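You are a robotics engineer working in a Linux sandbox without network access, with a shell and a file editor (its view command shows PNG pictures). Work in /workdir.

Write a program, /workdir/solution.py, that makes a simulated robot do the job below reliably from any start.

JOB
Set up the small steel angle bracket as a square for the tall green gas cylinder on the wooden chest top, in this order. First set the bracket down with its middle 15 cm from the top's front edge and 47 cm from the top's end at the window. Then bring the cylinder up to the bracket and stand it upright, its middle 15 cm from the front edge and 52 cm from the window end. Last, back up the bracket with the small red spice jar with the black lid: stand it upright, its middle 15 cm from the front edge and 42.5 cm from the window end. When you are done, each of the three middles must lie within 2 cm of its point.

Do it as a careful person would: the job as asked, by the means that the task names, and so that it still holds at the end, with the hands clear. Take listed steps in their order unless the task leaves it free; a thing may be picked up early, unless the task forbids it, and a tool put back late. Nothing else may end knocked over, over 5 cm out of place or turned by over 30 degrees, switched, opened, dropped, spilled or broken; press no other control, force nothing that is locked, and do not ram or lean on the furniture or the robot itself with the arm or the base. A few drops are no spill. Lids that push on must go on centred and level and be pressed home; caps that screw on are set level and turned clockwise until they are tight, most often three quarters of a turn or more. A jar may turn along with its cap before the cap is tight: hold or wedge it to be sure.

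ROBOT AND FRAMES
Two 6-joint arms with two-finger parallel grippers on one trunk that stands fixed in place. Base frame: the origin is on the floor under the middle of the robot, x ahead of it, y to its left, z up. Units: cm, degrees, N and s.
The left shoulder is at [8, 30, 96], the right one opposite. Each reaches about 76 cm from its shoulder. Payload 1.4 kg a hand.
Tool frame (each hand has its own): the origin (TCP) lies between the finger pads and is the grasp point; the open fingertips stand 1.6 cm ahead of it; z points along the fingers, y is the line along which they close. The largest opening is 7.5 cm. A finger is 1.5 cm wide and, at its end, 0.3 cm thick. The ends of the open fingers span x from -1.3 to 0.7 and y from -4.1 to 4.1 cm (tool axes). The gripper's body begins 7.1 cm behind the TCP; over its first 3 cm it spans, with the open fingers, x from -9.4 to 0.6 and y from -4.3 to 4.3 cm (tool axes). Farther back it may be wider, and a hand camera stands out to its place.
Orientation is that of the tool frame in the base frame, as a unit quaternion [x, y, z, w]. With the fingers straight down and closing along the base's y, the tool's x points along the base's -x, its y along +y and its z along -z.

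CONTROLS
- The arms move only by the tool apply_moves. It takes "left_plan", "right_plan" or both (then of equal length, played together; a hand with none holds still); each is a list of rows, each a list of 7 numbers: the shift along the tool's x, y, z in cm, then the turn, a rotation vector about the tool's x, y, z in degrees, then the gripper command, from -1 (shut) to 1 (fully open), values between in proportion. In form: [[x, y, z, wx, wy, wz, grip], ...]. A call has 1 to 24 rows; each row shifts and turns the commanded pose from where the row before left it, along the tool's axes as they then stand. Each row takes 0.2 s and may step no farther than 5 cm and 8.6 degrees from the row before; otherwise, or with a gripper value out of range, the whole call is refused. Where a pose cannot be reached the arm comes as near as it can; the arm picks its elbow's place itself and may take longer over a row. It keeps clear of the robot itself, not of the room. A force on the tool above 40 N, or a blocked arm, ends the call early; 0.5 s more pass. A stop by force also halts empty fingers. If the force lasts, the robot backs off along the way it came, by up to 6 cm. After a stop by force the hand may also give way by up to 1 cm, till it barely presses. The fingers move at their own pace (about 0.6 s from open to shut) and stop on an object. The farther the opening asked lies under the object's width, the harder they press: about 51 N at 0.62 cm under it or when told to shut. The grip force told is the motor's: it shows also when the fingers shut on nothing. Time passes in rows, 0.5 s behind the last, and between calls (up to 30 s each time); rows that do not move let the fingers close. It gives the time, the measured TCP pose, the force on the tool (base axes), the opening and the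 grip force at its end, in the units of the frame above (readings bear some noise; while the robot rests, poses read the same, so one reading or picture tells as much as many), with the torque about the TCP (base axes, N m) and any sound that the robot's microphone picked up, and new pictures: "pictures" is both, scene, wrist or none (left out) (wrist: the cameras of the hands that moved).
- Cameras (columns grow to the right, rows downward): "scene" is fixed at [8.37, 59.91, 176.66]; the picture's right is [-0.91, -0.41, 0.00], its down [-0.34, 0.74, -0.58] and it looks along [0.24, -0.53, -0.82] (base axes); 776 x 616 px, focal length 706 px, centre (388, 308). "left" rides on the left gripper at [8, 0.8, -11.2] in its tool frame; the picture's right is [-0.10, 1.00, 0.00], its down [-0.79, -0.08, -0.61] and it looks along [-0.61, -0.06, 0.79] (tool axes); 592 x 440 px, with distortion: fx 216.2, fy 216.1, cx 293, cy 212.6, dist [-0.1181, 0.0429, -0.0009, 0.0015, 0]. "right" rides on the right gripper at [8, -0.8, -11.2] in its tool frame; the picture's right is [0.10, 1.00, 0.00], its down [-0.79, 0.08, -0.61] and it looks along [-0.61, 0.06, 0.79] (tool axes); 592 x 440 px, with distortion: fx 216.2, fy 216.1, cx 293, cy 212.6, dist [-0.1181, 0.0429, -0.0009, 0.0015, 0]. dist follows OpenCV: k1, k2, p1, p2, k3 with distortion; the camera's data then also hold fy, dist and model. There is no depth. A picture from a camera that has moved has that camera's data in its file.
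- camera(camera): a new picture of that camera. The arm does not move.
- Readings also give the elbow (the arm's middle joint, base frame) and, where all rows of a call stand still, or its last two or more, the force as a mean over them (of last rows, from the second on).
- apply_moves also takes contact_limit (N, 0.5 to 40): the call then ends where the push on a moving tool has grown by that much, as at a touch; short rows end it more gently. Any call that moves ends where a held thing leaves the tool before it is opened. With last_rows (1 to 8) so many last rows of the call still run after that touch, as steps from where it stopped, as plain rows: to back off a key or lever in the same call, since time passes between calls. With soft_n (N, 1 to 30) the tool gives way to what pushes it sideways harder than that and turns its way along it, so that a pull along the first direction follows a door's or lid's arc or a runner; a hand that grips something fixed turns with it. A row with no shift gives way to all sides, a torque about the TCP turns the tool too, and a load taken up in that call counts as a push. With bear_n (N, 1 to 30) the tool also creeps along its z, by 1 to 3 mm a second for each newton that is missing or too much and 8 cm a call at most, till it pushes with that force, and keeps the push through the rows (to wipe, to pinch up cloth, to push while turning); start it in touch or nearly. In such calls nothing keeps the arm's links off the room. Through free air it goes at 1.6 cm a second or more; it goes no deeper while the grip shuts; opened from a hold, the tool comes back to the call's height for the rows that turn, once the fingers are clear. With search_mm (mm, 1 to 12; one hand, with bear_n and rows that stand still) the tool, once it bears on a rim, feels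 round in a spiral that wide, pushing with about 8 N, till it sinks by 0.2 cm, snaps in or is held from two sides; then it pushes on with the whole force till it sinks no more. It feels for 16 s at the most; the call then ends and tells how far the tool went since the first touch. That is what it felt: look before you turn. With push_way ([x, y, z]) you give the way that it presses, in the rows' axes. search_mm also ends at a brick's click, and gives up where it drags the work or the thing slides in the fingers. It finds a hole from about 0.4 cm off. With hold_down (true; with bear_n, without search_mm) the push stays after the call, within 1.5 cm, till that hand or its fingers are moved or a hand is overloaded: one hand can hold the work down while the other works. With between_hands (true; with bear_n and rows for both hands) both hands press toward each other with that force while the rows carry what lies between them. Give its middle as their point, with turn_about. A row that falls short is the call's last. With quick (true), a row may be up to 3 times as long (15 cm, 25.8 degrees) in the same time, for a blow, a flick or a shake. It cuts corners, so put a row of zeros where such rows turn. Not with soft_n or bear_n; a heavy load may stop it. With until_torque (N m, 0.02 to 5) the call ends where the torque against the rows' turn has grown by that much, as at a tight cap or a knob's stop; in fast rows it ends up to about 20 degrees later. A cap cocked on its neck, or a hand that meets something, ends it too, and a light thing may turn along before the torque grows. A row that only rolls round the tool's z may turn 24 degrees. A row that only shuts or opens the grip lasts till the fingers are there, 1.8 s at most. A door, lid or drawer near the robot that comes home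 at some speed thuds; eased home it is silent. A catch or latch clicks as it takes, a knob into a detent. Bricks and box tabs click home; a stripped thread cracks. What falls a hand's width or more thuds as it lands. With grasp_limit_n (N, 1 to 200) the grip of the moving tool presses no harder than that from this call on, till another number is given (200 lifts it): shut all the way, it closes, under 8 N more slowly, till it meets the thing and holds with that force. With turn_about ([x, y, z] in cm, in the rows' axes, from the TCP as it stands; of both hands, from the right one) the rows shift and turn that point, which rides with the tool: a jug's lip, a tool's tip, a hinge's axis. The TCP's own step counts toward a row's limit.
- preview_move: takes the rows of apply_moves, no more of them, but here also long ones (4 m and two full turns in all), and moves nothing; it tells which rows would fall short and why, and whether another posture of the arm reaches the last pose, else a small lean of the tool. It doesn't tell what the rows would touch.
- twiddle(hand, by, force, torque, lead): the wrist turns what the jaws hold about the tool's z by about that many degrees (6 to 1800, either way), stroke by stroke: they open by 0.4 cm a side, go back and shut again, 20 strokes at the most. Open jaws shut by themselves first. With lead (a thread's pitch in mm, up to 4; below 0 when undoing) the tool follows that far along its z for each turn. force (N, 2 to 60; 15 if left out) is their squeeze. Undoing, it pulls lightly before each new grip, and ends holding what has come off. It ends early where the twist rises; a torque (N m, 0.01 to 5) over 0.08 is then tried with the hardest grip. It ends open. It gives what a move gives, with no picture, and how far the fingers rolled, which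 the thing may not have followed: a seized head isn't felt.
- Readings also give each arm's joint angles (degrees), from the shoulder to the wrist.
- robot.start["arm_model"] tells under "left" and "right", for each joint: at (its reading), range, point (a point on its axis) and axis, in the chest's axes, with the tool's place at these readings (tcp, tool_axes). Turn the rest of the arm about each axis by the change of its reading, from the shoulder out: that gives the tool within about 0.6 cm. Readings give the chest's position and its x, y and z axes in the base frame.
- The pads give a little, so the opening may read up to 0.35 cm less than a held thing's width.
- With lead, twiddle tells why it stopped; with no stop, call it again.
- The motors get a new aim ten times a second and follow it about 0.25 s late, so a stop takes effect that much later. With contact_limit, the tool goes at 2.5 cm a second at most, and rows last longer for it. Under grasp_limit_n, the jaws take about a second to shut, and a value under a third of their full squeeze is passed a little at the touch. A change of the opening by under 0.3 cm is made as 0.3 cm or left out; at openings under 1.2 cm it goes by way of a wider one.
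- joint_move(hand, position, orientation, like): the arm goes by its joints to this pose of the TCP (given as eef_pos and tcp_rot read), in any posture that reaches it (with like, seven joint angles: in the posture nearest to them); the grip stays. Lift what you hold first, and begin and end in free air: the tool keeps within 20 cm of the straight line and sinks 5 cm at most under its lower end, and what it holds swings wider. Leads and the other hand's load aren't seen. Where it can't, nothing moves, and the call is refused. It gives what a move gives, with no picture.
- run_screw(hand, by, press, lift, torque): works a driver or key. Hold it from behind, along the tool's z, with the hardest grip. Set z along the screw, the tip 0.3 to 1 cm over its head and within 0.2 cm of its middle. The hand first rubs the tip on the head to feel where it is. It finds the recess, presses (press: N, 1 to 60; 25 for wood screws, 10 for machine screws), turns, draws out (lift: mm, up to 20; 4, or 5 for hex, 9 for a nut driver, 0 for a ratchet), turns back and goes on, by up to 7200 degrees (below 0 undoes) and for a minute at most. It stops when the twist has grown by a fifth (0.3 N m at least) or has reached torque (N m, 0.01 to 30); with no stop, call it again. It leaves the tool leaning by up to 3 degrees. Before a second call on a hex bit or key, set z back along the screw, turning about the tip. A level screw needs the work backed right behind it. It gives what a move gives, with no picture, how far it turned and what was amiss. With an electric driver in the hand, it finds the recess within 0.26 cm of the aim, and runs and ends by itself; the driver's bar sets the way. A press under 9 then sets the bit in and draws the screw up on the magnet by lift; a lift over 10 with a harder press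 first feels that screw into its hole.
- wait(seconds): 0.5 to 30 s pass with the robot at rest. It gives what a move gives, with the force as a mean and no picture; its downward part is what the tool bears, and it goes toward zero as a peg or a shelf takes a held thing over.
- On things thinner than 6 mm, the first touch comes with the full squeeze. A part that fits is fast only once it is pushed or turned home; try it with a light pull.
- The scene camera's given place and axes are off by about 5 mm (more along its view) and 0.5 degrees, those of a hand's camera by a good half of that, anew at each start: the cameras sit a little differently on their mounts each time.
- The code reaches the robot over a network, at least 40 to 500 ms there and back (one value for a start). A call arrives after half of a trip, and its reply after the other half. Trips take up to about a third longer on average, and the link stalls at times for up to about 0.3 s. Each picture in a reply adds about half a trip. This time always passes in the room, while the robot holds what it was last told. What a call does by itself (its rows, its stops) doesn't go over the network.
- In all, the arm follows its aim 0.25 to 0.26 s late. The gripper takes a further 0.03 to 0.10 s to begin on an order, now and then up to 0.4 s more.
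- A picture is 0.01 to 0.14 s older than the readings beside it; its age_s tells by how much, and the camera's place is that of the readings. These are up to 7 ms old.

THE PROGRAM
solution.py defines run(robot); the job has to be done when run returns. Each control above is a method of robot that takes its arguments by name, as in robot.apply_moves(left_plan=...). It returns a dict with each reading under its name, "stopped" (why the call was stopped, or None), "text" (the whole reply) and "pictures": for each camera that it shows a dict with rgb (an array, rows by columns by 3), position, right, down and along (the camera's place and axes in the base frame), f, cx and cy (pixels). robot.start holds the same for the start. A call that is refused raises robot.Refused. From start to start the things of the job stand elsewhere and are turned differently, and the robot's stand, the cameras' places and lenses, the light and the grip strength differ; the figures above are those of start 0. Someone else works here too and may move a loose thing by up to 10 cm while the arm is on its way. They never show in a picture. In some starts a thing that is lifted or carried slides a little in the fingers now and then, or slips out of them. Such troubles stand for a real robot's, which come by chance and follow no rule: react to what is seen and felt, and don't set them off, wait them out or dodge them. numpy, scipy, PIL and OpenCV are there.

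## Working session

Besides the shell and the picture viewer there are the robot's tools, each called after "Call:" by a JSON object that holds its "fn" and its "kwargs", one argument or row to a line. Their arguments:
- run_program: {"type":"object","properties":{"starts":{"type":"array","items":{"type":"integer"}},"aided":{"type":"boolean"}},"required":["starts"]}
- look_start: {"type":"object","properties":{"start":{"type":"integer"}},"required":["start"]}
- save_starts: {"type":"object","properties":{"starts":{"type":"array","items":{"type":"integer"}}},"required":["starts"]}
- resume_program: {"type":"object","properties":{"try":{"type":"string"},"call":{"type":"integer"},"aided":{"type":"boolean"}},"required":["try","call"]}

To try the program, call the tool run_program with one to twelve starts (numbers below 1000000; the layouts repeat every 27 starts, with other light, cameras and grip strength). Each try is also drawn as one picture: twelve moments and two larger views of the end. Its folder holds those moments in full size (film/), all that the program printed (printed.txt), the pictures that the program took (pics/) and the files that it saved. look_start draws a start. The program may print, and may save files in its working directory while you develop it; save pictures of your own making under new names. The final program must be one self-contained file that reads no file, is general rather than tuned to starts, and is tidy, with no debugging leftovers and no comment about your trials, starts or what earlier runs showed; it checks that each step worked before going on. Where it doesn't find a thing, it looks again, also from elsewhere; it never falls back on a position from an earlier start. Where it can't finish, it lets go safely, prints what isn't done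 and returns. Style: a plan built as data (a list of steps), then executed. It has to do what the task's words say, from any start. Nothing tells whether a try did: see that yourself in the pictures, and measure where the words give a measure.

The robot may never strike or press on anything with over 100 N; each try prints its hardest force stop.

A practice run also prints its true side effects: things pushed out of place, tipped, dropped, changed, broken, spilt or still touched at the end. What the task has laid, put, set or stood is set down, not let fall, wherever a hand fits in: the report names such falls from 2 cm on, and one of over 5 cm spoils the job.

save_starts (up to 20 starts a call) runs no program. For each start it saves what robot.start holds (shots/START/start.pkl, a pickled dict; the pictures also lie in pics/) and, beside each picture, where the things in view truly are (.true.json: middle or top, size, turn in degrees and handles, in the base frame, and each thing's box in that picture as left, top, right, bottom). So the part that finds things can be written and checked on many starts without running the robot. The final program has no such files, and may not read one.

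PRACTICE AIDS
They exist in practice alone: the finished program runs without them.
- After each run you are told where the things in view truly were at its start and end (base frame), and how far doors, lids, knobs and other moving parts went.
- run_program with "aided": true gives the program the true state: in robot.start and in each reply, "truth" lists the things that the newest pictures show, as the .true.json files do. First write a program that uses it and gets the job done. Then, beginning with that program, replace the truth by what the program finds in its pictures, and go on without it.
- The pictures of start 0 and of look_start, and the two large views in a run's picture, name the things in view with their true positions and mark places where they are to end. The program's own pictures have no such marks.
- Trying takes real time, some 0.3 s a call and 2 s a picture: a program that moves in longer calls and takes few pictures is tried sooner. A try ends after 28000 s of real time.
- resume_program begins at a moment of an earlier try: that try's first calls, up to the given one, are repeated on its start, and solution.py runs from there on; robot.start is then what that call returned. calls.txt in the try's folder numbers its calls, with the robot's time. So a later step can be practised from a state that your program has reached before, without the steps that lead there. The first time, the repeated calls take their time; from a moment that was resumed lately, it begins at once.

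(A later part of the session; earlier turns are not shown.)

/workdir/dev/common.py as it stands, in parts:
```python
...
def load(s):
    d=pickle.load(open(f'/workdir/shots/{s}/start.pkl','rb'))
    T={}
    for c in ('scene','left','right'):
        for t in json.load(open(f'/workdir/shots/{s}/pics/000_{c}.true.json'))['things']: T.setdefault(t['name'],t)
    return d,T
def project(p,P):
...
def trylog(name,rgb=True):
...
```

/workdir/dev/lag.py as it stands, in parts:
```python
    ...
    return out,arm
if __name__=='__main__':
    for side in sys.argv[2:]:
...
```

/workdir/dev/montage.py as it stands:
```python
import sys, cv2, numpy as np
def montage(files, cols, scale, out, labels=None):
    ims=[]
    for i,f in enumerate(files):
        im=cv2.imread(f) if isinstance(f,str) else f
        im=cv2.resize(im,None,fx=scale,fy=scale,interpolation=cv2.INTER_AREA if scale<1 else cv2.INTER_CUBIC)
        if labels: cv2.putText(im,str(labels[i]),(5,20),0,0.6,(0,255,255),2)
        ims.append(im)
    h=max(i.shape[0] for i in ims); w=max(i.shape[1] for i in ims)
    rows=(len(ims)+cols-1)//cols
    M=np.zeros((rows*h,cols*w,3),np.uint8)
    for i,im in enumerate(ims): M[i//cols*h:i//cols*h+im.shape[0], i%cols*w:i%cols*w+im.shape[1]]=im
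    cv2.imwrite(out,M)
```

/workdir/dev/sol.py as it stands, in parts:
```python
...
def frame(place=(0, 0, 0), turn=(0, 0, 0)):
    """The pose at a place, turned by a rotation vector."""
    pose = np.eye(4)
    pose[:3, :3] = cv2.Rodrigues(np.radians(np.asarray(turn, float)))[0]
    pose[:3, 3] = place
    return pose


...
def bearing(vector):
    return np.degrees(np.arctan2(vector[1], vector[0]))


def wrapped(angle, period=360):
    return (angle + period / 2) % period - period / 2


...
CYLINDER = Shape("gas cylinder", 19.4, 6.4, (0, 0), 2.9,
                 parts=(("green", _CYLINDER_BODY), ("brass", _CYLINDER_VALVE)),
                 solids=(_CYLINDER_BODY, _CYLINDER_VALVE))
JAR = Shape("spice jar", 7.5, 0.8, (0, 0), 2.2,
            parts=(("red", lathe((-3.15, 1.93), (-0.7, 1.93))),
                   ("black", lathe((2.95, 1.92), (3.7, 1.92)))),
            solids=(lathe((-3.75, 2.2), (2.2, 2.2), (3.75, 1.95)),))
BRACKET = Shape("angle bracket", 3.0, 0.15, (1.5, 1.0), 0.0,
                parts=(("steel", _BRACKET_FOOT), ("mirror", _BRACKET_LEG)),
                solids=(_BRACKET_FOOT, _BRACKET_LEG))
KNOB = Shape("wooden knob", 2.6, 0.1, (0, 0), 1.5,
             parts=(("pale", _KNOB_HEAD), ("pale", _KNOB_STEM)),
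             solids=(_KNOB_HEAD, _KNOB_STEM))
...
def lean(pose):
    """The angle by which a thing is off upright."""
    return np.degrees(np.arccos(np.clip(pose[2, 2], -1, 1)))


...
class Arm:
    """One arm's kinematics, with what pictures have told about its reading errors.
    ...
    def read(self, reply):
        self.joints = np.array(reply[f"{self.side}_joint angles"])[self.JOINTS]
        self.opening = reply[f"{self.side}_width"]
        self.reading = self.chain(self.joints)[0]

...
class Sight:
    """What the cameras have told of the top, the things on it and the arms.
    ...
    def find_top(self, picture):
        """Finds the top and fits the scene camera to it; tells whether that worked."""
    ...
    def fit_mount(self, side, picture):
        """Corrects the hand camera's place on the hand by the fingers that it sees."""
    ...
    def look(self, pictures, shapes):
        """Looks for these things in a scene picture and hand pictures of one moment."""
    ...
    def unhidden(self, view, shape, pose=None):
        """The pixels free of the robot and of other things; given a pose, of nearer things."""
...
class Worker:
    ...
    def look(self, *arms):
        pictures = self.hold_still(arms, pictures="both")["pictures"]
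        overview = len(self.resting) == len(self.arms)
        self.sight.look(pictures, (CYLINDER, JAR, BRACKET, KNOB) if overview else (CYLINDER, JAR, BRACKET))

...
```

Call:
{"fn": "run_program", "kwargs": {
  "starts": [3,5,8,11],
  "aided": true
}}

```text
start 3: the program ran to its end; ended at 162 s after 96 calls; force stops 0; side effects: none; picture: runs/011_start3/film.png
truly, at the start (base frame, cm): angle bracket middle [45.5, -14.6, 90.0], turned -167.0 degrees; canning chest top top [55.0, 0.0, 88.5], turned -90.0 degrees; soda gas cylinder middle [52.0, 12.9, 98.2], turned 9.0 degrees; paprika jar middle [49.3, -22.6, 92.2], turned 179.0 degrees; spare wooden knob middle [48.0, 29.6, 89.8], turned 90.0 degrees; right canning chest top drawer middle [48.3, -25.0, 69.3], slid to 0.0 (shut 0.0, open 17.5); left canning chest top drawer middle [48.3, 25.0, 69.3], slid to 0.0 (shut 0.0, open 17.5)
truly, at the end (base frame, cm): angle bracket middle [52.9, -3.9, 90.0], turned 180.0 degrees; canning chest top top [55.0, 0.0, 88.5], turned -90.0 degrees; soda gas cylinder middle [52.9, 0.9, 98.2], turned -3.0 degrees; paprika jar middle [53.1, -8.6, 92.2], turned -166.0 degrees; spare wooden knob middle [48.0, 29.6, 89.8], turned 90.0 degrees; right canning chest top drawer middle [48.3, -25.0, 69.3], slid to 0.0 (shut 0.0, open 17.5); left canning chest top drawer middle [48.3, 25.0, 69.3], slid to 0.0 (shut 0.0, open 17.5)
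truly, parts that move: right canning chest top drawer slides from 0 (shut) to 175 (open) mm: 0 at the start, 0 to 0 on the way, 0 at the end; left canning chest top drawer slides from 0 (shut) to 175 (open) mm: 0 at the start, 0 to 0 on the way, 0 at the end
Trying again: the angle bracket is not where it was.
Trying again: the left hand was stopped: stopped in row 3 (left hand): the arm was blocked; the commanded pose is now the measured one.
Done: the bracket, the cylinder and the jar stand at their points.

start 5: the program ran to its end; ended at 207 s after 103 calls; force stops 0; side effects: none; picture: runs/011_start5/film.png
truly, at the start (base frame, cm): angle bracket middle [51.1, -15.6, 90.0], turned 32.0 degrees; canning chest top top [60.0, -5.0, 88.5], turned -90.0 degrees; soda gas cylinder middle [55.6, 10.4, 98.2], turned 88.0 degrees; paprika jar middle [55.1, -23.3, 92.2], turned -171.0 degrees; spare wooden knob middle [55.0, 23.0, 89.8], turned 90.0 degrees; right canning chest top drawer middle [53.3, -30.0, 69.3], slid to 0.0 (shut 0.0, open 17.5); left canning chest top drawer middle [53.3, 20.0, 69.3], slid to 0.0 (shut 0.0, open 17.5)
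truly, at the end (base frame, cm): angle bracket middle [51.1, -15.6, 90.0], turned 32.0 degrees; canning chest top top [60.0, -5.0, 88.5], turned -90.0 degrees; soda gas cylinder middle [55.6, 10.4, 98.2], turned 88.0 degrees; paprika jar middle [55.1, -23.3, 92.2], turned -171.0 degrees; spare wooden knob middle [55.0, 23.0, 89.8], turned 90.0 degrees
truly, parts that move: right canning chest top drawer slides from 0 (shut) to 175 (open) mm: 0 at the start, 0 to 0 on the way, 0 at the end; left canning chest top drawer slides from 0 (shut) to 175 (open) mm: 0 at the start, 0 to 0 on the way, 0 at the end; first loggia window handle turns from 0 (shut) to 88 (open) degrees: 0 at the start, 0 to 0 on the way, 0 at the end
Trying again: the angle bracket is out of sight.
Trying again: the angle bracket is out of sight.
Trying again: the angle bracket is out of sight.
Trying again: the angle bracket is out of sight.
Trying again: the angle bracket is out of sight.
Trying again: the angle bracket is out of sight.
Trying again: the angle bracket is out of sight.
Trying again: the angle bracket is not where it was.
Trying again: the angle bracket is not where it was.
Trying again: the angle bracket is out of sight.
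Trying again: the angle bracket is out of sight.
Trying again: the angle bracket is not where it was.
Not done: the angle bracket at 15 cm from the front edge and 47 cm from the window end.
Not done: the gas cylinder at 15 cm from the front edge and 52 cm from the window end.
Not done: the spice jar at 15 cm from the front edge and 42.5 cm from the window end.

start 8: the program ran to its end; ended at 157 s after 90 calls; force stops 0; side effects: none; picture: runs/011_start8/film.png
truly, at the start (base frame, cm): angle bracket middle [48.5, -14.1, 90.0], turned -15.0 degrees; canning chest top top [55.0, 0.0, 88.5], turned -90.0 degrees; soda gas cylinder middle [54.6, 13.8, 98.2], turned -6.0 degrees; paprika jar middle [50.7, -19.9, 92.2], turned -98.0 degrees; spare wooden knob middle [46.0, 28.0, 89.8], turned 90.0 degrees; right canning chest top drawer middle [48.3, -25.0, 69.3], slid to 0.0 (shut 0.0, open 17.5); left canning chest top drawer middle [48.3, 25.0, 69.3], slid to 0.0 (shut 0.0, open 17.5)
truly, at the end (base frame, cm): angle bracket middle [53.0, -3.8, 90.0], turned -90.0 degrees; canning chest top top [55.0, 0.0, 88.5], turned -90.0 degrees; soda gas cylinder middle [53.3, 1.2, 98.2], turned -20.0 degrees; paprika jar middle [53.0, -8.3, 92.2], turned -86.0 degrees; spare wooden knob middle [46.0, 28.0, 89.8], turned 90.0 degrees; left canning chest top drawer middle [48.3, 25.0, 69.3], slid to 0.0 (shut 0.0, open 17.5); right canning chest top drawer middle [48.3, -25.0, 69.3], slid to 0.0 (shut 0.0, open 17.5)
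truly, parts that move: right canning chest top drawer slides from 0 (shut) to 175 (open) mm: 0 at the start, 0 to 0 on the way, 0 at the end; left canning chest top drawer slides from 0 (shut) to 175 (open) mm: 0 at the start, 0 to 0 on the way, 0 at the end
Trying again: the angle bracket is out of sight.
Trying again: the angle bracket is out of sight.
Trying again: the angle bracket is not where it was.
Done: the bracket, the cylinder and the jar stand at their points.

start 11: the program ran to its end; ended at 171 s after 96 calls; force stops 0; side effects: none; picture: runs/011_start11/film.png
truly, at the start (base frame, cm): angle bracket middle [39.4, -9.7, 90.0], turned -12.0 degrees; canning chest top top [50.0, 5.0, 88.5], turned -90.0 degrees; soda gas cylinder middle [44.8, 26.6, 98.2], turned 89.0 degrees; paprika jar middle [42.8, -16.0, 92.2], turned 90.0 degrees; spare wooden knob middle [40.8, 33.0, 89.8], turned 90.0 degrees; right canning chest top drawer middle [43.3, -20.0, 69.3], slid to 0.0 (shut 0.0, open 17.5); left canning chest top drawer middle [43.3, 30.0, 69.3], slid to 0.0 (shut 0.0, open 17.5)
truly, at the end (base frame, cm): angle bracket middle [48.2, 1.0, 90.0], turned -2.0 degrees; canning chest top top [50.0, 5.0, 88.5], turned -90.0 degrees; soda gas cylinder middle [48.7, 5.4, 98.2], turned 64.0 degrees; paprika jar middle [48.0, -3.7, 92.2], turned 104.0 degrees; spare wooden knob middle [40.8, 33.0, 89.8], turned 90.0 degrees; left canning chest top drawer middle [43.3, 30.0, 69.3], slid to 0.0 (shut 0.0, open 17.5); right canning chest top drawer middle [43.3, -20.0, 69.3], slid to 0.0 (shut 0.0, open 17.5)
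truly, parts that move: right canning chest top drawer slides from 0 (shut) to 175 (open) mm: 0 at the start, 0 to 0 on the way, 0 at the end; left canning chest top drawer slides from 0 (shut) to 175 (open) mm: 0 at the start, 0 to 0 on the way, 0 at the end
Trying again: the angle bracket is out of sight.
Trying again: the angle bracket is out of sight.
Trying again: the angle bracket is out of sight.
Done: the bracket, the cylinder and the jar stand at their points.
```

```bash
cd /workdir/runs; for s in 5 8 11 3; do echo == $s; grep -v "lerr\|rerr" 011_start$s/trace.txt | sed -n 8,34p | sed -E 's/cyli.*brac/brac/; s/F\[[^]]*\]//' | cut -c1-150; done
```

```text
== 5
#6 t8.6 survey.look r n1 p[21.76, -31.89, 102.06]  w7.5 g0.1  
      brac e[0.04 -0.05 0.00] y-0 @[51.1, -15.6, 90.0] knob e[-0.11 -0.27 0.00]
#7 t11.7 approach.set_opening r n4 p[21.75, -31.9, 102.05]  w3.81 g0.0  
#8 t14.6 move.follow r n11 p[45.35, -19.79, 97.2]  w3.81 g0.0  
#9 t15.4 approach.look r n1 p[45.36, -19.8, 97.21]  w3.81 g0.0  
      brac e[0.09 -0.13 0.00] y4 @[51.1, -15.6, 90.0]
#10 t17.5 move.follow r n5 p[47.86, -18.08, 94.04]  w3.81 g0.0  
#11 t18.4 approach.look r n1 p[47.86, -18.08, 94.05]  w3.81 g0.1  
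      brac? e[0.09 -0.13 0.00] y4 @[51.1, -15.6, 90.0]
#12 t21.8 move.follow r n10 p[43.93, -21.02, 101.23]  w3.81 g0.0  
#13 t24.5 move.follow r n10 p[21.49, -31.35, 101.54]  w3.81 g0.1  
#14 t25.3 survey.look l n1 p[21.88, 31.98, 101.92]  w7.5 g0.0  
#14 t25.3 survey.look r n1 p[21.49, -31.35, 101.53]  w3.81 g0.0  
      brac e[0.06 -0.11 0.00] y2 @[51.1, -15.6, 90.0] knob e[-0.11 -0.27 0.00]
#15 t27.4 approach.set_opening r n4 p[21.48, -31.35, 101.53]  w3.81 g0.1  
#16 t30.4 move.follow r n11 p[45.51, -19.57, 97.33]  w3.81 g0.1  
#17 t31.3 approach.look r n1 p[45.51, -19.56, 97.34]  w3.81 g0.0  
      brac e[0.09 -0.17 0.00] y5 @[51.1, -15.6, 90.0]
#18 t33.3 move.follow r n5 p[47.91, -18.0, 94.35]  w3.81 g0.0  
#19 t34.1 approach.look r n1 p[47.91, -18.0, 94.36]  w3.81 g0.1  
      brac? e[0.09 -0.17 0.00] y5 @[51.1, -15.6, 90.0]
#20 t37.8 move.follow r n10 p[43.85, -20.96, 101.73]  w3.81 g0.0  
#21 t40.4 move.follow r n10 p[21.5, -31.26, 101.68]  w3.81 g0.0  
#22 t41.3 survey.look l n1 p[21.86, 31.98, 101.88]  w7.5 g0.1  
#22 t41.3 survey.look r n1 p[21.42, -31.28, 101.68]  w3.81 g0.0  
      brac e[0.05 -0.13 0.00] y2 @[51.1, -15.6, 90.0] knob e[-0.11 -0.27 0.00]
#23 t43.3 approach.set_opening r n4 p[21.42, -31.28, 101.68]  w3.81 g0.0  
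== 8
#6 t7.8 survey.look r n1 p[21.89, -32.07, 102.0]  w7.5 g0.0  
      brac e[0.07 -0.02 0.00] y1 @[48.5, -14.1, 90.0] knob e[0.07 -0.24 0.00]
#7 t10.8 approach.set_opening r n4 p[21.87, -32.02, 101.89]  w3.81 g0.1  
#8 t13.8 move.follow r n12 p[41.67, -11.66, 99.3]  w3.81 g0.0  
#9 t14.6 approach.look r n1 p[41.67, -11.65, 99.3]  w3.81 g0.0  
      brac? e[0.07 -0.02 0.00] y1 @[48.5, -14.1, 90.0]
#10 t18.4 move.follow r n12 p[21.14, -33.11, 102.85]  w3.81 g0.1  
#11 t19.1 survey.look l n1 p[21.91, 31.96, 101.97]  w7.5 g0.1  
#11 t19.1 survey.look r n1 p[21.14, -33.13, 102.85]  w3.81 g0.0  
      brac e[0.07 -0.03 0.00] y1 @[48.5, -14.1, 90.0] knob e[0.07 -0.24 0.00]
#12 t21.0 approach.set_opening r n4 p[21.15, -33.13, 102.86]  w3.81 g0.1  
#13 t24.0 move.follow r n12 p[41.62, -11.36, 99.37]  w3.81 g0.0  
#14 t24.8 approach.look r n1 p[41.63, -11.32, 99.37]  w3.81 g0.0  
      brac? e[0.07 -0.03 0.00] y1 @[48.5, -14.1, 90.0]
#15 t28.6 move.follow r n12 p[21.26, -33.18, 103.14]  w3.81 g0.0  
#16 t29.4 survey.look l n1 p[21.87, 31.93, 101.92]  w7.5 g0.0  
#16 t29.4 survey.look r n1 p[21.26, -33.17, 103.15]  w3.81 g0.1  
      brac e[0.07 -0.03 0.00] y1 @[48.5, -14.1, 90.0] knob e[0.07 -0.24 0.00]
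#17 t31.3 approach.set_opening r n4 p[21.27, -33.17, 103.16]  w3.81 g0.0  
#18 t34.3 move.follow r n12 p[40.18, -11.12, 98.33]  w3.81 g0.0  
#19 t35.0 approach.look r n1 p[40.17, -11.08, 98.34]  w3.81 g0.1  
      brac e[0.07 -0.03 0.00] y1 @[48.5, -14.1, 90.0]
#20 t37.0 move.follow r n5 p[42.92, -11.64, 95.32]  w3.81 g0.1  
#21 t37.7 approach.look r n1 p[42.96, -11.67, 95.27]  w3.81 g0.1  
      brac e[0.07 -0.06 0.00] y0 @[48.3, -7.1, 90.0]
#22 t41.2 move.follow r n10 p[36.68, -9.84, 101.42]  w3.81 g0.1  
#23 t44.1 move.follow r n11 p[21.46, -33.33, 102.89]  w3.81 g0.0  
== 11
#6 t8.2 survey.look r n1 p[21.89, -31.97, 102.06]  w7.51 g0.0  
      brac e[-0.01 0.05 0.00] y-1 @[39.4, -9.7, 90.0] knob e[-0.10 -0.01 0.00]
#7 t11.4 approach.set_opening r n4 p[21.84, -31.99, 102.13]  w3.8 g0.1  
#8 t14.3 move.follow r n11 p[32.84, -8.33, 98.04]  w3.8 g0.1  
#9 t15.1 approach.look r n1 p[32.81, -8.33, 98.03]  w3.8 g0.0  
      brac? e[-0.01 0.05 0.00] y-1 @[39.4, -9.7, 90.0]
#10 t18.8 move.follow r n11 p[21.13, -30.77, 102.13]  w3.8 g0.0  
#11 t19.6 survey.look l n1 p[21.72, 31.85, 101.94]  w7.51 g0.0  
#11 t19.6 survey.look r n1 p[21.13, -30.78, 102.13]  w3.8 g0.2  
      brac e[-0.01 0.04 0.00] y-1 @[39.4, -9.7, 90.0] knob e[-0.10 -0.01 0.00]
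#12 t21.7 approach.set_opening r n4 p[21.14, -30.78, 102.15]  w3.8 g0.0  
#13 t24.6 move.follow r n11 p[34.0, -8.19, 99.12]  w3.8 g0.1  
#14 t25.4 approach.look r n1 p[34.0, -8.18, 99.12]  w3.8 g0.0  
      brac e[0.04 -0.03 0.00] y1 @[39.4, -9.7, 90.0]
#15 t27.4 move.follow r n5 p[35.71, -8.67, 95.38]  w3.8 g0.1  
#16 t28.2 approach.look r n1 p[35.71, -8.68, 95.37]  w3.8 g0.0  
      brac? e[0.04 -0.03 0.00] y1 @[39.4, -9.7, 90.0]
#17 t31.7 move.follow r n10 p[32.04, -8.09, 103.43]  w3.8 g0.0  
#18 t34.5 move.follow r n11 p[21.14, -30.66, 102.26]  w3.8 g0.1  
#19 t35.4 survey.look l n1 p[21.7, 31.83, 101.92]  w7.51 g0.0  
#19 t35.4 survey.look r n1 p[21.14, -30.67, 102.25]  w3.8 g0.1  
      brac e[-0.01 -0.01 0.00] y-2 @[39.4, -9.7, 90.0] knob e[-0.12 -0.02 0.00]
#20 t37.5 approach.set_opening r n4 p[21.13, -30.67, 102.24]  w3.8 g0.1  
#21 t40.3 move.follow r n11 p[32.73, -8.24, 98.22]  w3.8 g0.1  
#22 t41.2 approach.look r n1 p[32.72, -8.24, 98.22]  w3.8 g0.1  
      brac? e[-0.01 -0.01 0.00] y-2 @[39.4, -9.7, 90.0]
#23 t44.8 move.follow r n11 p[21.25, -30.74, 102.18]  w3.8 g0.1  
== 3
#6 t8.0 survey.look r n1 p[21.89, -32.03, 102.04]  w7.5 g0.0  
      brac e[-0.09 -0.07 0.00] y-1 @[45.5, -14.6, 90.0] knob e[-0.20 -0.20 0.00]
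#7 t10.9 approach.set_opening r n4 p[21.89, -32.01, 102.02]  w3.8 g0.0  
#8 t13.7 move.follow r n11 p[41.56, -15.37, 98.67]  w3.8 g0.0  
#9 t14.5 approach.look r n1 p[41.6, -15.36, 98.69]  w3.8 g0.0  
      brac e[0.11 -0.10 0.00] y1 @[45.6, -19.7, 90.0]
#10 t18.2 move.follow r n11 p[21.74, -30.99, 102.44]  w3.8 g0.0  
#11 t19.0 survey.look l n1 p[21.84, 31.83, 101.9]  w7.5 g0.1  
#11 t19.0 survey.look r n1 p[21.74, -31.0, 102.44]  w3.8 g0.0  
      brac e[0.01 -0.11 0.00] y-3 @[45.6, -19.7, 90.0] knob e[-0.20 -0.20 0.00]
#12 t22.1 approach.set_opening r n4 p[21.68, -30.95, 102.55]  w6.99 g0.0  
#13 t24.6 move.follow r n9 p[42.53, -23.39, 99.89]  w6.99 g0.0  
#14 t25.4 approach.look r n1 p[42.53, -23.36, 99.89]  w6.99 g0.1  
      brac e[0.05 -0.03 0.00] y-1 @[45.6, -19.7, 90.0]
#15 t27.1 move.follow r n4 p[45.54, -22.97, 97.27]  w6.99 g0.1  
#16 t27.9 approach.look r n1 p[45.54, -22.97, 97.27]  w6.99 g0.1  
      brac e[0.22 0.05 0.00] y-1 @[45.6, -19.7, 90.0]
#17 t29.8 move.follow r n5 p[49.38, -22.6, 94.25]  w6.99 g0.1  
#18 t30.6 approach.look r n1 p[49.38, -22.61, 94.25]  w6.99 g0.0  
      brac e[0.13 -0.05 0.00] y-73 @[45.6, -19.7, 90.0]
#19 t33.1 grip.set_opening r n4 p[49.49, -22.53, 94.33]  w4.26 g49.6  
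#20 t34.5 carry.follow r n4 p[49.52, -22.49, 94.38]  w4.26 g49.9  
#21 t35.7 move.follow r n3 p[49.69, -22.49, 95.75]  w4.26 g49.1  
#22 t36.5 check_hold.look r n1 p[49.64, -22.51, 95.82]  w4.26 g50.1  
      brac e[0.03 0.07 0.00] y-71 @[45.6, -19.7, 90.0]
#23 t38.5 move.follow r n5 p[54.17, -23.96, 96.28]  w4.26 g49.9  
#24 t39.3 check_hold.look r n1 p[54.17, -23.96, 96.3]  w4.26 g49.6  
```

```bash
cd /workdir/dev; cat > crops.py <<'E'
import sys
from common import *
def crops(name,calls,thing='angle bracket',size=45,k=4,L=None):
    L=L or trylog(name); out=[]; T={}
    for i,(a,kw,r) in enumerate(L):
        for t in r.get('truth') or []: T[t['name']]=t
        if i not in calls: continue
        for c,p in r['pictures'].items():
            u,v=project(p,T[thing]['centre']).astype(int)
            if not (0<u<p['rgb'].shape[1] and 0<v<p['rgb'].shape[0]): continue
            im=cv2.copyMakeBorder(p['rgb'],size,size,size,size,0)[v:v+2*size,u:u+2*size]
            im=cv2.resize(im,None,fx=k,fy=k,interpolation=cv2.INTER_CUBIC)[...,::-1].copy()
            cv2.putText(im,f'{name[4:]} #{i} {c}',(4,16),0,0.5,(0,255,255),1); out.append(im)
    return out
if __name__=='__main__':
    from montage import montage
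    ims=[]
    for spec in sys.argv[1:]:
        n,c=spec.split(':'); ims+=crops(n,[int(x) for x in c.split(',')],k=3)
    montage(ims,7,1,'/tmp/crops.png')
E
python crops.py 011_start5:6,9,11 011_start8:6,9,11 011_start11:6,9,11 011_start3:6,9,11
```

```text
(no output)
```

View /tmp/crops.png

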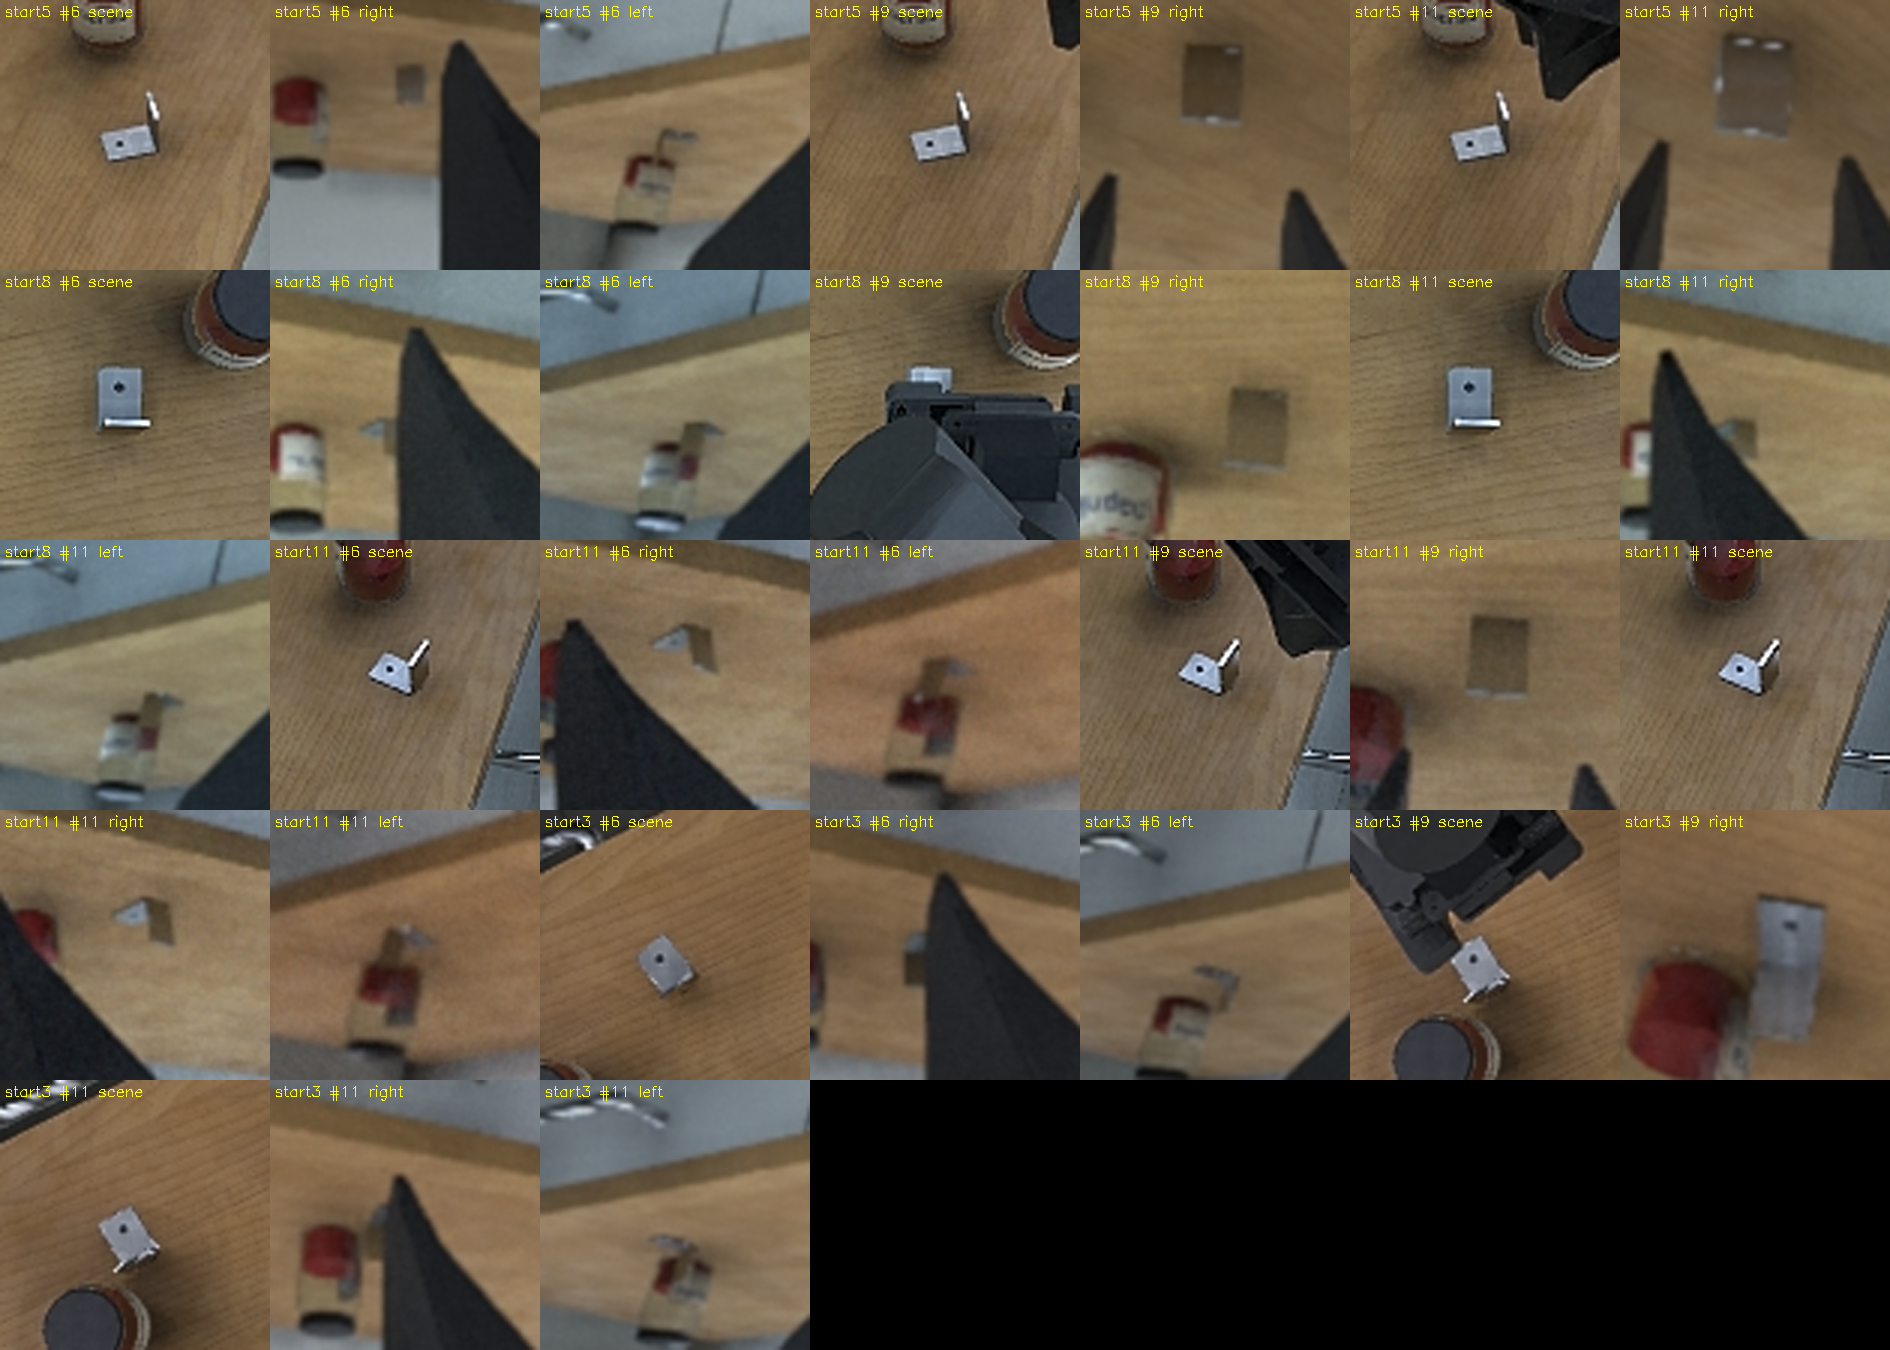

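```bash
cd /workdir/dev; cat > replay.py <<'E'
"""Replays the looks of a logged try through the present Sight."""
import sys,pickle,time
from common import *
import sol
from sol import *
NAMES={CYLINDER:'soda gas cylinder',JAR:'paprika jar',BRACKET:'angle bracket',KNOB:'spare wooden knob'}
BY={s.name:s for s in NAMES}
def f(v): return '['+' '.join(f'{x:5.2f}' for x in np.ravel(v))+']'
def replay(name,limit=None):
    L=trylog(name); looks=pickle.load(open(f'/workdir/runs/{name}/looks.pkl','rb'))
    arms={s:Arm(s,L[0][2]) for s in ('left','right')}; sight=Sight(arms)
    first=looks[0]['call']-1
    for a in arms.values(): a.read(L[first][2])
    assert sight.find_top(L[first][2]['pictures']['scene'])
    for s in arms: sight.fit_mount(s,L[first][2]['pictures'][s])
    T={}; upto=0; held={}
    orig=sight.locate; got={}
    def locate(shape,views): got['views']=views; return orig(shape,views)
    sight.locate=locate
    for lk in looks[:limit]:
        i=lk['call']; r=L[i][2]
        for _,_,q in L[upto:i+1]:
            for t in q.get('truth') or []: T[t['name']]=t
        upto=i+1
        for s,a in arms.items():
            a.read(r)
            if s in lk['held']:
                if not a.held: a.held=BY[lk['held'][s][0]]; a.hold=lk['held'][s][1]
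            elif a.held:
                sight.poses[a.held]=lk['poses'][a.held.name]; a.held=None
        sight.look(r['pictures'],[BY[x] for x in lk['shapes']])
        off=sight.top.corner-(np.array(T['canning chest top']['top'])-(17,51,0))
        fresh={t['name'] for t in r.get('truth') or []}
        truth={sh:(frame(np.array(T[n]['centre'])+off,(0,0,T[n]['yaw'])),T[n]['tilt']) for sh,n in NAMES.items() if n in fresh}
        yield i,sight,got['views'],truth,[BY[x] for x in lk['shapes']]
def report(name,verbose):
    out=[]; worst={}
    for i,sight,views,truth,shapes in replay(name):
        s=f'#{i:3d}'; flag=False
        for sh in shapes[:3]:
            h=any(a.held is sh for a in sight.arms.values())
            s+=' '+sh.name.split()[-1][:4]+('*' if h else ' ' if sh in sight.seen else '?')
            if sh not in sight.poses: s+='LOST'; flag=True; continue
            if sh in truth:
                e=(sight.poses[sh]-truth[sh][0])[:3,3]; s+=f(e); flag|=np.linalg.norm(e)>0.5
                worst[sh.name]=max(worst.get(sh.name,0),np.linalg.norm(e))
                if sh is BRACKET: y=wrapped(bearing(sight.poses[sh][:3,0])-bearing(truth[sh][0][:3,0])); s+=f' y{y:4.0f}'; flag|=abs(y)>15
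                if h: s+=f' lean {lean(sight.poses[sh]):.1f}/{truth[sh][1]}'
            flag|= not h and sh not in sight.seen
        if flag or verbose: out.append(s)
    return name+' '+' '.join(f'{k}:{v:.2f}' for k,v in worst.items())+'\n'+'\n'.join(out)
if __name__=='__main__':
    from multiprocessing import Pool
    cv2.setNumThreads(1)
    names=[a for a in sys.argv[1:] if a!='-v']
    with Pool(2) as p:
        for text in p.starmap(report,[(n,'-v' in sys.argv) for n in names]): print(text)
E
cat > cache.py <<'E'
from replay import *
def work(name):
    out=[]
    for i,sight,views,truth,shapes in replay(name):
        if BRACKET not in truth or any(a.held is BRACKET for a in sight.arms.values()): continue
        for k,v in enumerate(views):
            pose=truth[BRACKET][0]
            out.append(dict(name=name,i=i,scene=k==len(views)-1,pose=v.pose,focus=v.focus,centre=v.centre,rgb=v.rgb.astype(np.float16),free=sight.unhidden(v,BRACKET,pose).astype(np.uint8),corner=sight.top.corner,truth=pose,others={s.name:p for s,p in sight.poses.items()}))
    pickle.dump(out,open(f'/tmp/cache_{name}.pkl','wb')); return len(out)
if __name__=='__main__':
    from multiprocessing import Pool
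    cv2.setNumThreads(1)
    with Pool(2) as p: print(p.map(work,sys.argv[1:]))
E
export OMP_NUM_THREADS=1 OPENBLAS_NUM_THREADS=1; time python cache.py 011_start3 011_start5 011_start8 011_start11; du -sh /tmp/cache_*; df -h /tmp | tail -1; free -g | head -2
```

```text
[64, 89, 63, 69]
166M	/tmp/cache_011_start11.pkl
154M	/tmp/cache_011_start3.pkl
211M	/tmp/cache_011_start5.pkl
151M	/tmp/cache_011_start8.pkl
/dev/vda        252G  3.1G   79G   4% /
               total        used        free      shared  buff/cache   available
Mem:               3           0           2           0           1           3
real	0m30.721s
user	0m49.329s
sys	0m1.807s
```

```bash
cd /workdir/runs; grep -n -B22 -A8 blocked 011_start3/trace.txt | cut -c1-230; echo; sed -n '/cyli\*/,$p' 011_start11/trace.txt | head -60 | cut -c1-230
```

```text
100-#57 t96.1 move.follow l n4 p[47.77, 13.89, 104.21] F[-4.2, 2.6, -3.0] w7.5 g0.0  
101-#58 t96.9 approach.look l n1 p[47.81, 13.85, 104.25] F[-3.1, 1.6, -2.8] w7.5 g0.1  
102-      lerr[1.17 -0.53 -1.76][2.36 3.66 1.13]
103-      cyli e[-0.00 -0.02 0.00] @[52.0, 12.9, 98.2] jar e[-0.04 -0.24 0.05] @[54.1, -24.0, 92.2] brac e[0.04 -0.12 0.00] y2 @[52.9, -3.9, 90.0]
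104-#59 t98.8 move.follow l n5 p[51.84, 12.42, 101.85] F[-7.3, 2.8, -0.5] w7.5 g0.1  
105-#60 t99.7 approach.look l n1 p[51.85, 12.45, 101.86] F[-3.7, 0.5, -0.5] w7.5 g0.1  
106-      lerr[1.18 -0.67 -1.75][2.38 3.67 0.85]
107-      cyli e[-0.05 0.10 0.00] @[52.0, 12.9, 98.2] jar e[-0.02 -0.22 0.05] @[54.1, -24.0, 92.2] brac e[0.05 -0.12 0.00] y5 @[52.9, -3.9, 90.0]
108-#61 t101.5 grip.set_opening l n4 p[51.92, 12.51, 101.84] F[-2.5, 1.2, 0.1] w5.7 g49.6  
109-#62 t103.0 carry.follow l n4 p[52.0, 12.44, 102.12] F[-3.4, 0.9, -8.5] w5.7 g50.1  
110-#63 t104.0 move.follow l n2 p[52.12, 12.36, 103.02] F[-2.2, 1.4, -9.9] w5.7 g49.3  
111-#64 t104.8 check_hold.look l n1 p[52.12, 12.36, 103.05] F[0.6, -0.4, -8.9] w5.7 g50.2  
112-      lerr[1.05 -0.57 -2.11][2.56 4.37 1.16] hold[1.93 0.00 0.62] lean0.1 under0.82
113-      cyli* e[-0.09 0.15 0.03] @[52.1, 12.8, 99.0] jar e[-0.02 -0.22 0.05] @[54.1, -24.0, 92.2] brac e[0.06 -0.19 0.00] y4 @[52.9, -3.9, 90.0]
114-#65 t107.1 move.follow l n7 p[52.38, 6.17, 104.42] F[-1.6, 2.0, -7.0] w5.7 g50.0  
115-#66 t107.9 check_hold.look l n1 p[52.38, 6.18, 104.43] F[-3.7, 2.3, -7.7] w5.7 g49.9  
116-      lerr[1.14 -0.45 -2.01][2.99 3.97 1.28] hold[1.93 -0.00 0.62] lean0.6 under2.23
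117-      cyli* e[-0.13 0.13 0.05] @[52.5, 6.8, 100.4] jar e[-0.00 -0.22 0.05] @[54.1, -24.0, 92.2] brac e[0.13 -0.20 0.00] y-0 @[52.9, -3.9, 90.0]
118-#67 t110.2 move.follow l n7 p[52.8, 0.16, 103.75] F[-3.9, 3.1, -7.5] w5.7 g49.5  
119-#68 t111.0 check_hold.look l n1 p[52.77, 0.08, 103.77] F[-4.7, 3.8, -8.1] w5.7 g50.3  
120-      lerr[1.14 -0.38 -1.98][3.45 3.66 1.21] hold[1.93 -0.00 0.62] lean0.4 under1.53
121-      cyli* e[-0.11 0.18 0.05] @[52.9, 0.8, 99.7] jar e[-0.00 -0.22 0.05] @[54.1, -24.0, 92.2] brac e[0.15 -0.04 0.00] y3 @[52.9, -3.9, 90.0]
122:#69 t113.0 move.follow l n3 p[52.74, 0.15, 101.97] F[-1.5, 0.3, -0.5] w5.7 g50.4 stopped in row 3 (left hand): the arm was blocked; the commanded pose is now the measured one 
123-#70 t114.5 let_go.follow l n4 p[52.74, 0.15, 101.97] F[-1.2, 0.5, 0.2] w5.7 g50.3  
124-#71 t116.1 let_go.set_opening l n4 p[52.75, 0.15, 101.98] F[0.2, 0.3, 0.0] w7.29 g0.0  
125-#72 t118.5 move.follow l n9 p[46.26, 4.14, 106.58] F[3.6, -3.0, 1.2] w7.29 g0.0  
126-#73 t122.3 move.follow l n16 p[21.69, 33.12, 102.84] F[0.3, -1.0, -2.8] w7.29 g0.1  
127-#74 t123.2 survey.look l n1 p[21.69, 33.12, 102.85] F[0.5, 0.3, -2.0] w7.29 g0.1  
128-#74 t123.2 survey.look r n1 p[21.54, -31.19, 102.52] F[-0.6, 1.4, -0.6] w3.5 g0.1  
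129-      lerr[0.52 -1.22 -0.80][-0.03 4.23 0.40] rerr[0.44 -0.89 -0.14][-0.34 1.47 2.56]
130-      cyli e[-0.01 -0.04 0.00] @[52.9, 0.9, 98.2] jar e[-0.00 -0.22 0.05] @[54.1, -24.0, 92.2] brac e[0.03 0.00 0.00] y3 @[52.9, -3.9, 90.0] knob e[-0.15 -0.17 0.00]

      cyli* e[-0.12 0.18 0.01] @[44.7, 26.6, 99.4] jar e[-0.14 -0.18 0.05] @[42.8, -16.0, 92.2] brac e[-0.06 -0.26 0.00] y1 @[48.2, 1.0, 90.0]
#58 t101.1 move.follow l n8 p[46.79, 19.69, 101.28] F[-3.9, 1.9, -7.5] w5.63 g55.7  
#59 t101.9 check_hold.look l n1 p[46.79, 19.69, 101.29] F[-3.8, 1.4, -7.4] w5.63 g54.7  
      lerr[0.18 -0.98 0.47][1.53 -2.00 0.47] hold[1.82 0.00 0.57] lean0.4 under1.71
      cyli* e[0.02 0.04 0.12] TILT2 @[45.6, 20.0, 99.8] jar e[-0.14 -0.18 0.05] @[42.8, -16.0, 92.2] brac? e[-0.06 -0.26 0.00] y1 @[48.2, 1.0, 90.0]
#60 t105.2 move.follow l n8 p[48.02, 12.54, 101.57] F[-6.8, 3.1, -9.2] w5.63 g55.3  
#61 t106.0 check_hold.look l n1 p[48.01, 12.53, 101.58] F[-4.7, 2.3, -7.4] w5.63 g55.4  
      lerr[0.29 -1.00 0.52][1.19 -2.23 0.78] hold[1.82 0.00 0.57] lean0.6 under2.00
      cyli* e[0.06 -0.01 0.13] TILT3 @[46.9, 12.9, 100.1] jar e[-0.19 -0.17 0.05] @[42.8, -16.0, 92.2] brac? e[-0.06 -0.26 0.00] y1 @[48.2, 1.0, 90.0]
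#62 t109.2 move.follow l n8 p[48.93, 5.55, 101.28] F[-7.2, 4.7, -8.8] w5.63 g55.4  
#63 t110.0 check_hold.look l n1 p[48.94, 5.52, 101.33] F[-4.9, 3.3, -8.6] w5.63 g55.2  
      lerr[0.18 -0.94 0.66][1.01 -2.16 1.05] hold[1.82 0.00 0.57] lean0.5 under1.88
      cyli* e[-0.18 0.04 0.30] TILT2 @[48.0, 6.0, 99.8] jar e[-0.16 -0.22 0.05] @[42.8, -16.0, 92.2] brac? e[-0.06 -0.26 0.00] y1 @[48.2, 1.0, 90.0]
#64 t112.5 move.follow l n4 p[49.34, 5.28, 99.74] F[0.4, 1.0, -2.8] w5.63 g55.2  
#65 t113.4 check_hold.look l n1 p[49.34, 5.27, 99.75] F[-0.6, -0.1, -1.9] w5.63 g55.3  
      lerr[0.28 -1.10 0.65][0.91 -2.41 0.92] hold[1.82 0.00 0.57] lean0.8 under0.24
      cyli* e[-0.12 -0.11 0.18] TILT3 @[48.4, 5.7, 98.3] jar e[-0.16 -0.20 0.05] @[42.8, -16.0, 92.2] brac? e[-0.06 -0.26 0.00] y1 @[48.2, 1.0, 90.0]
#66 t115.8 let_go.follow l n4 p[49.34, 5.36, 99.59] F[0.4, -0.9, -0.7] w5.63 g54.7  
#67 t117.8 let_go.set_opening l n4 p[49.37, 5.4, 99.59] F[-0.3, 0.6, -0.7] w7.22 g0.1  
#68 t120.5 move.follow l n10 p[42.54, 9.34, 103.7] F[3.5, -2.8, 2.8] w7.22 g0.0  
#69 t123.8 move.follow l n13 p[21.58, 32.53, 101.7] F[2.3, -2.0, -1.5] w7.22 g0.0  
#70 t124.6 survey.look l n1 p[21.59, 32.52, 101.72] F[0.0, -0.4, -0.8] w7.22 g0.0  
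#70 t124.6 survey.look r n1 p[21.15, -30.65, 102.4] F[1.3, 0.8, -0.3] w3.51 g0.0  
      lerr[0.57 -0.60 0.40][2.32 -2.11 -1.09] rerr[0.77 -1.20 0.12][1.35 -0.43 -0.68]
      cyli e[-0.13 0.04 0.00] @[48.7, 5.4, 98.2] jar e[-0.15 -0.18 0.05] @[42.8, -16.0, 92.2] brac e[-0.04 0.07 0.00] y-1 @[48.2, 1.0, 90.0] knob e[-0.13 -0.03 0.00]
#71 t127.6 approach.set_opening r n4 p[21.17, -30.61, 102.37] F[-0.1, 1.9, -2.6] w7.02 g0.1  
#72 t129.9 move.follow r n8 p[36.17, -18.45, 99.44] F[-1.0, -2.2, 1.8] w7.02 g0.0  
#73 t130.8 approach.look r n1 p[36.17, -18.46, 99.42] F[0.1, -1.5, 1.5] w7.02 g0.0  
      rerr[0.66 -1.31 0.06][1.32 0.10 -0.29]
      cyli e[-0.09 -0.02 0.00] @[48.7, 5.4, 98.2] jar e[-0.05 -0.12 0.05] @[42.8, -16.0, 92.2] brac e[0.07 -0.08 0.00] y4 @[48.2, 1.0, 90.0]
#74 t132.8 move.follow r n5 p[39.38, -17.42, 96.85] F[-4.6, -2.6, -2.4] w7.02 g0.0  
#75 t133.6 approach.look r n1 p[39.39, -17.44, 96.85] F[-3.0, -1.3, -1.3] w7.02 g0.1  
      rerr[0.61 -1.28 0.05][1.24 0.20 0.16]
      cyli e[-0.11 0.02 0.00] @[48.7, 5.4, 98.2] jar e[-0.06 -0.13 0.05] @[42.8, -16.0, 92.2] brac? e[0.07 -0.08 0.00] y4 @[48.2, 1.0, 90.0]
#76 t136.1 move.follow r n5 p[43.02, -16.38, 93.75] F[-2.9, 0.5, 2.0] w7.02 g0.1  
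#77 t137.0 approach.look r n1 p[43.04, -16.4, 93.77] F[-3.7, -0.6, -0.9] w7.02 g0.0  
      rerr[0.58 -1.22 0.06][1.35 0.17 0.20]
      cyli e[-0.13 0.04 0.00] @[48.7, 5.4, 98.2] jar e[-0.14 -0.12 0.05] @[42.8, -16.0, 92.2] brac? e[0.07 -0.08 0.00] y4 @[48.2, 1.0, 90.0]
#78 t138.8 move.follow r n1 p[43.03, -16.33, 93.73] F[-5.6, -1.4, -1.0] w7.02 g0.2  
#79 t139.6 approach.look r n1 p[43.02, -16.28, 93.74] F[-2.5, -2.0, -0.7] w7.02 g0.1  
      rerr[0.65 -1.26 0.10][1.37 0.08 -0.04]
      cyli e[-0.13 0.04 0.00] @[48.7, 5.4, 98.2] jar e[-0.13 -0.10 0.05] @[42.8, -16.0, 92.2] brac? e[0.07 -0.08 0.00] y4 @[48.2, 1.0, 90.0]
#80 t142.2 grip.set_opening r n4 p[43.02, -16.22, 93.75] F[-2.6, -1.0, 0.4] w4.29 g57.3  
#81 t143.6 carry.follow r n4 p[43.04, -16.26, 93.79] F[0.5, 0.8, -2.3] w4.29 g57.6  
#82 t144.8 move.follow r n3 p[43.01, -16.11, 95.35] F[-0.4, -0.8, -4.0] w4.29 g56.7  
#83 t145.7 check_hold.look r n1 p[43.01, -16.1, 95.36] F[1.5, -0.3, -2.9] w4.29 g56.8  
      rerr[0.64 -1.34 0.02][1.28 0.24 -0.25] hold[1.12 -0.00 1.07] lean0.5 under1.53
      cyli e[-0.13 0.04 0.00] @[48.7, 5.4, 98.2] jar* e[-0.13 0.01 0.00] @[42.9, -16.2, 93.8] brac? e[0.07 -0.08 0.00] y4 @[48.2, 1.0, 90.0]
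#84 t149.2 move.follow r n7 p[45.64, -9.87, 95.52] F[-4.3, -1.8, -1.7] w4.09 g57.1  
#85 t150.1 check_hold.look r n1 p[45.65, -9.87, 95.52] F[-3.3, -2.6, -1.7] w4.09 g57.3  
      rerr[0.62 -1.43 -0.07][1.01 0.47 -0.32] hold[2.53 -0.00 2.10] lean0.8 under-0.06
      cyli e[-0.13 0.04 0.00] @[48.7, 5.4, 98.2] jar* e[-0.02 0.17 -0.08] TILT1 @[45.3, -10.2, 92.3] brac? e[0.07 -0.08 0.00] y4 @[48.2, 1.0, 90.0]
#86 t152.0 move.follow r n2 p[45.6, -9.79, 97.0] F[0.1, -1.1, -3.6] w4.09 g57.1  
#87 t152.8 check_hold.look r n1 p[45.6, -9.79, 97.01] F[0.4, -0.7, -3.1] w4.09 g56.4  
      rerr[0.64 -1.41 -0.04][1.03 0.42 -0.27] hold[2.53 -0.00 2.10] lean0.2 under1.40
      cyli e[-0.13 0.04 0.00] @[48.7, 5.4, 98.2] jar* e[0.03 0.08 -0.05] TILT1 @[45.2, -10.0, 93.7] brac? e[0.07 -0.08 0.00] y4 @[48.2, 1.0, 90.0]
#88 t155.6 move.follow r n7 p[48.27, -3.4, 97.29] F[-5.8, -4.4, -2.0] w4.09 g56.8  
#89 t156.5 check_hold.look r n1 p[48.26, -3.3, 97.34] F[-2.8, -3.0, -1.6] w4.09 g57.0  
      rerr[0.61 -1.44 -0.11][0.90 0.65 -0.26] hold[2.53 -0.00 2.10] lean0.1 under1.74
      cyli e[-0.11 -0.02 0.00] @[48.7, 5.4, 98.2] jar* e[0.01 0.08 -0.11] TILT1 @[47.9, -3.6, 94.1] brac? e[0.07 -0.08 0.00] y4 @[48.2, 1.0, 90.0]
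```

```bash
cd /workdir/dev; cat > e1.py <<'E'
import glob,pickle,sys
from sol import *
from montage import montage
def views(names):
    for n in names:
        for c in pickle.load(open(f'/tmp/cache_{n}.pkl','rb')):
            p=c['pose']
            yield c
def edge_map(rgb,sig=1.0):
    lg=cv2.GaussianBlur(np.log(rgb+6),(0,0),sig)
    gx=cv2.Sobel(lg,-1,1,0,scale=1/8); gy=cv2.Sobel(lg,-1,0,1,scale=1/8)
    return np.sqrt((gx**2+gy**2).mean(2))
ims=[]
for n in ['011_start5','011_start8','011_start11','011_start3']:
    k=0
    for c in views([n]):
        P=c['pose']; loc=(c['truth'][:3,3]-P[:3,3])@P[:3,:3]
        if c['scene'] and c['i']>6 or (not c['scene'] and loc[2]>28): continue
        u,v=(loc[:2]/loc[2]*c['focus']+c['centre']).astype(int)
        rgb=c['rgb'].astype(np.float32)
        if not(45<u<rgb.shape[1]-45 and 45<v<rgb.shape[0]-45): continue
        k+=1
        if k>1 and k%3!=2 or k>14: continue
        g=edge_map(rgb)
        w=np.s_[v-45:v+45,u-45:u+45]
        a=rgb[w][...,::-1].clip(0,255).astype(np.uint8); b=np.repeat((g[w]/0.05*255).clip(0,255).astype(np.uint8)[...,None],3,2)
        im=cv2.resize(np.vstack([a,b]),None,fx=2.5,fy=2.5)
        cv2.putText(im,f"{n[4:]}#{c['i']} med{np.median(g[w]):.3f}",(2,14),0,0.45,(0,255,255)); ims.append(im)
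montage(ims,8,1,'/tmp/m3.png')
E
python e1.py
```

```text
(no output)
```

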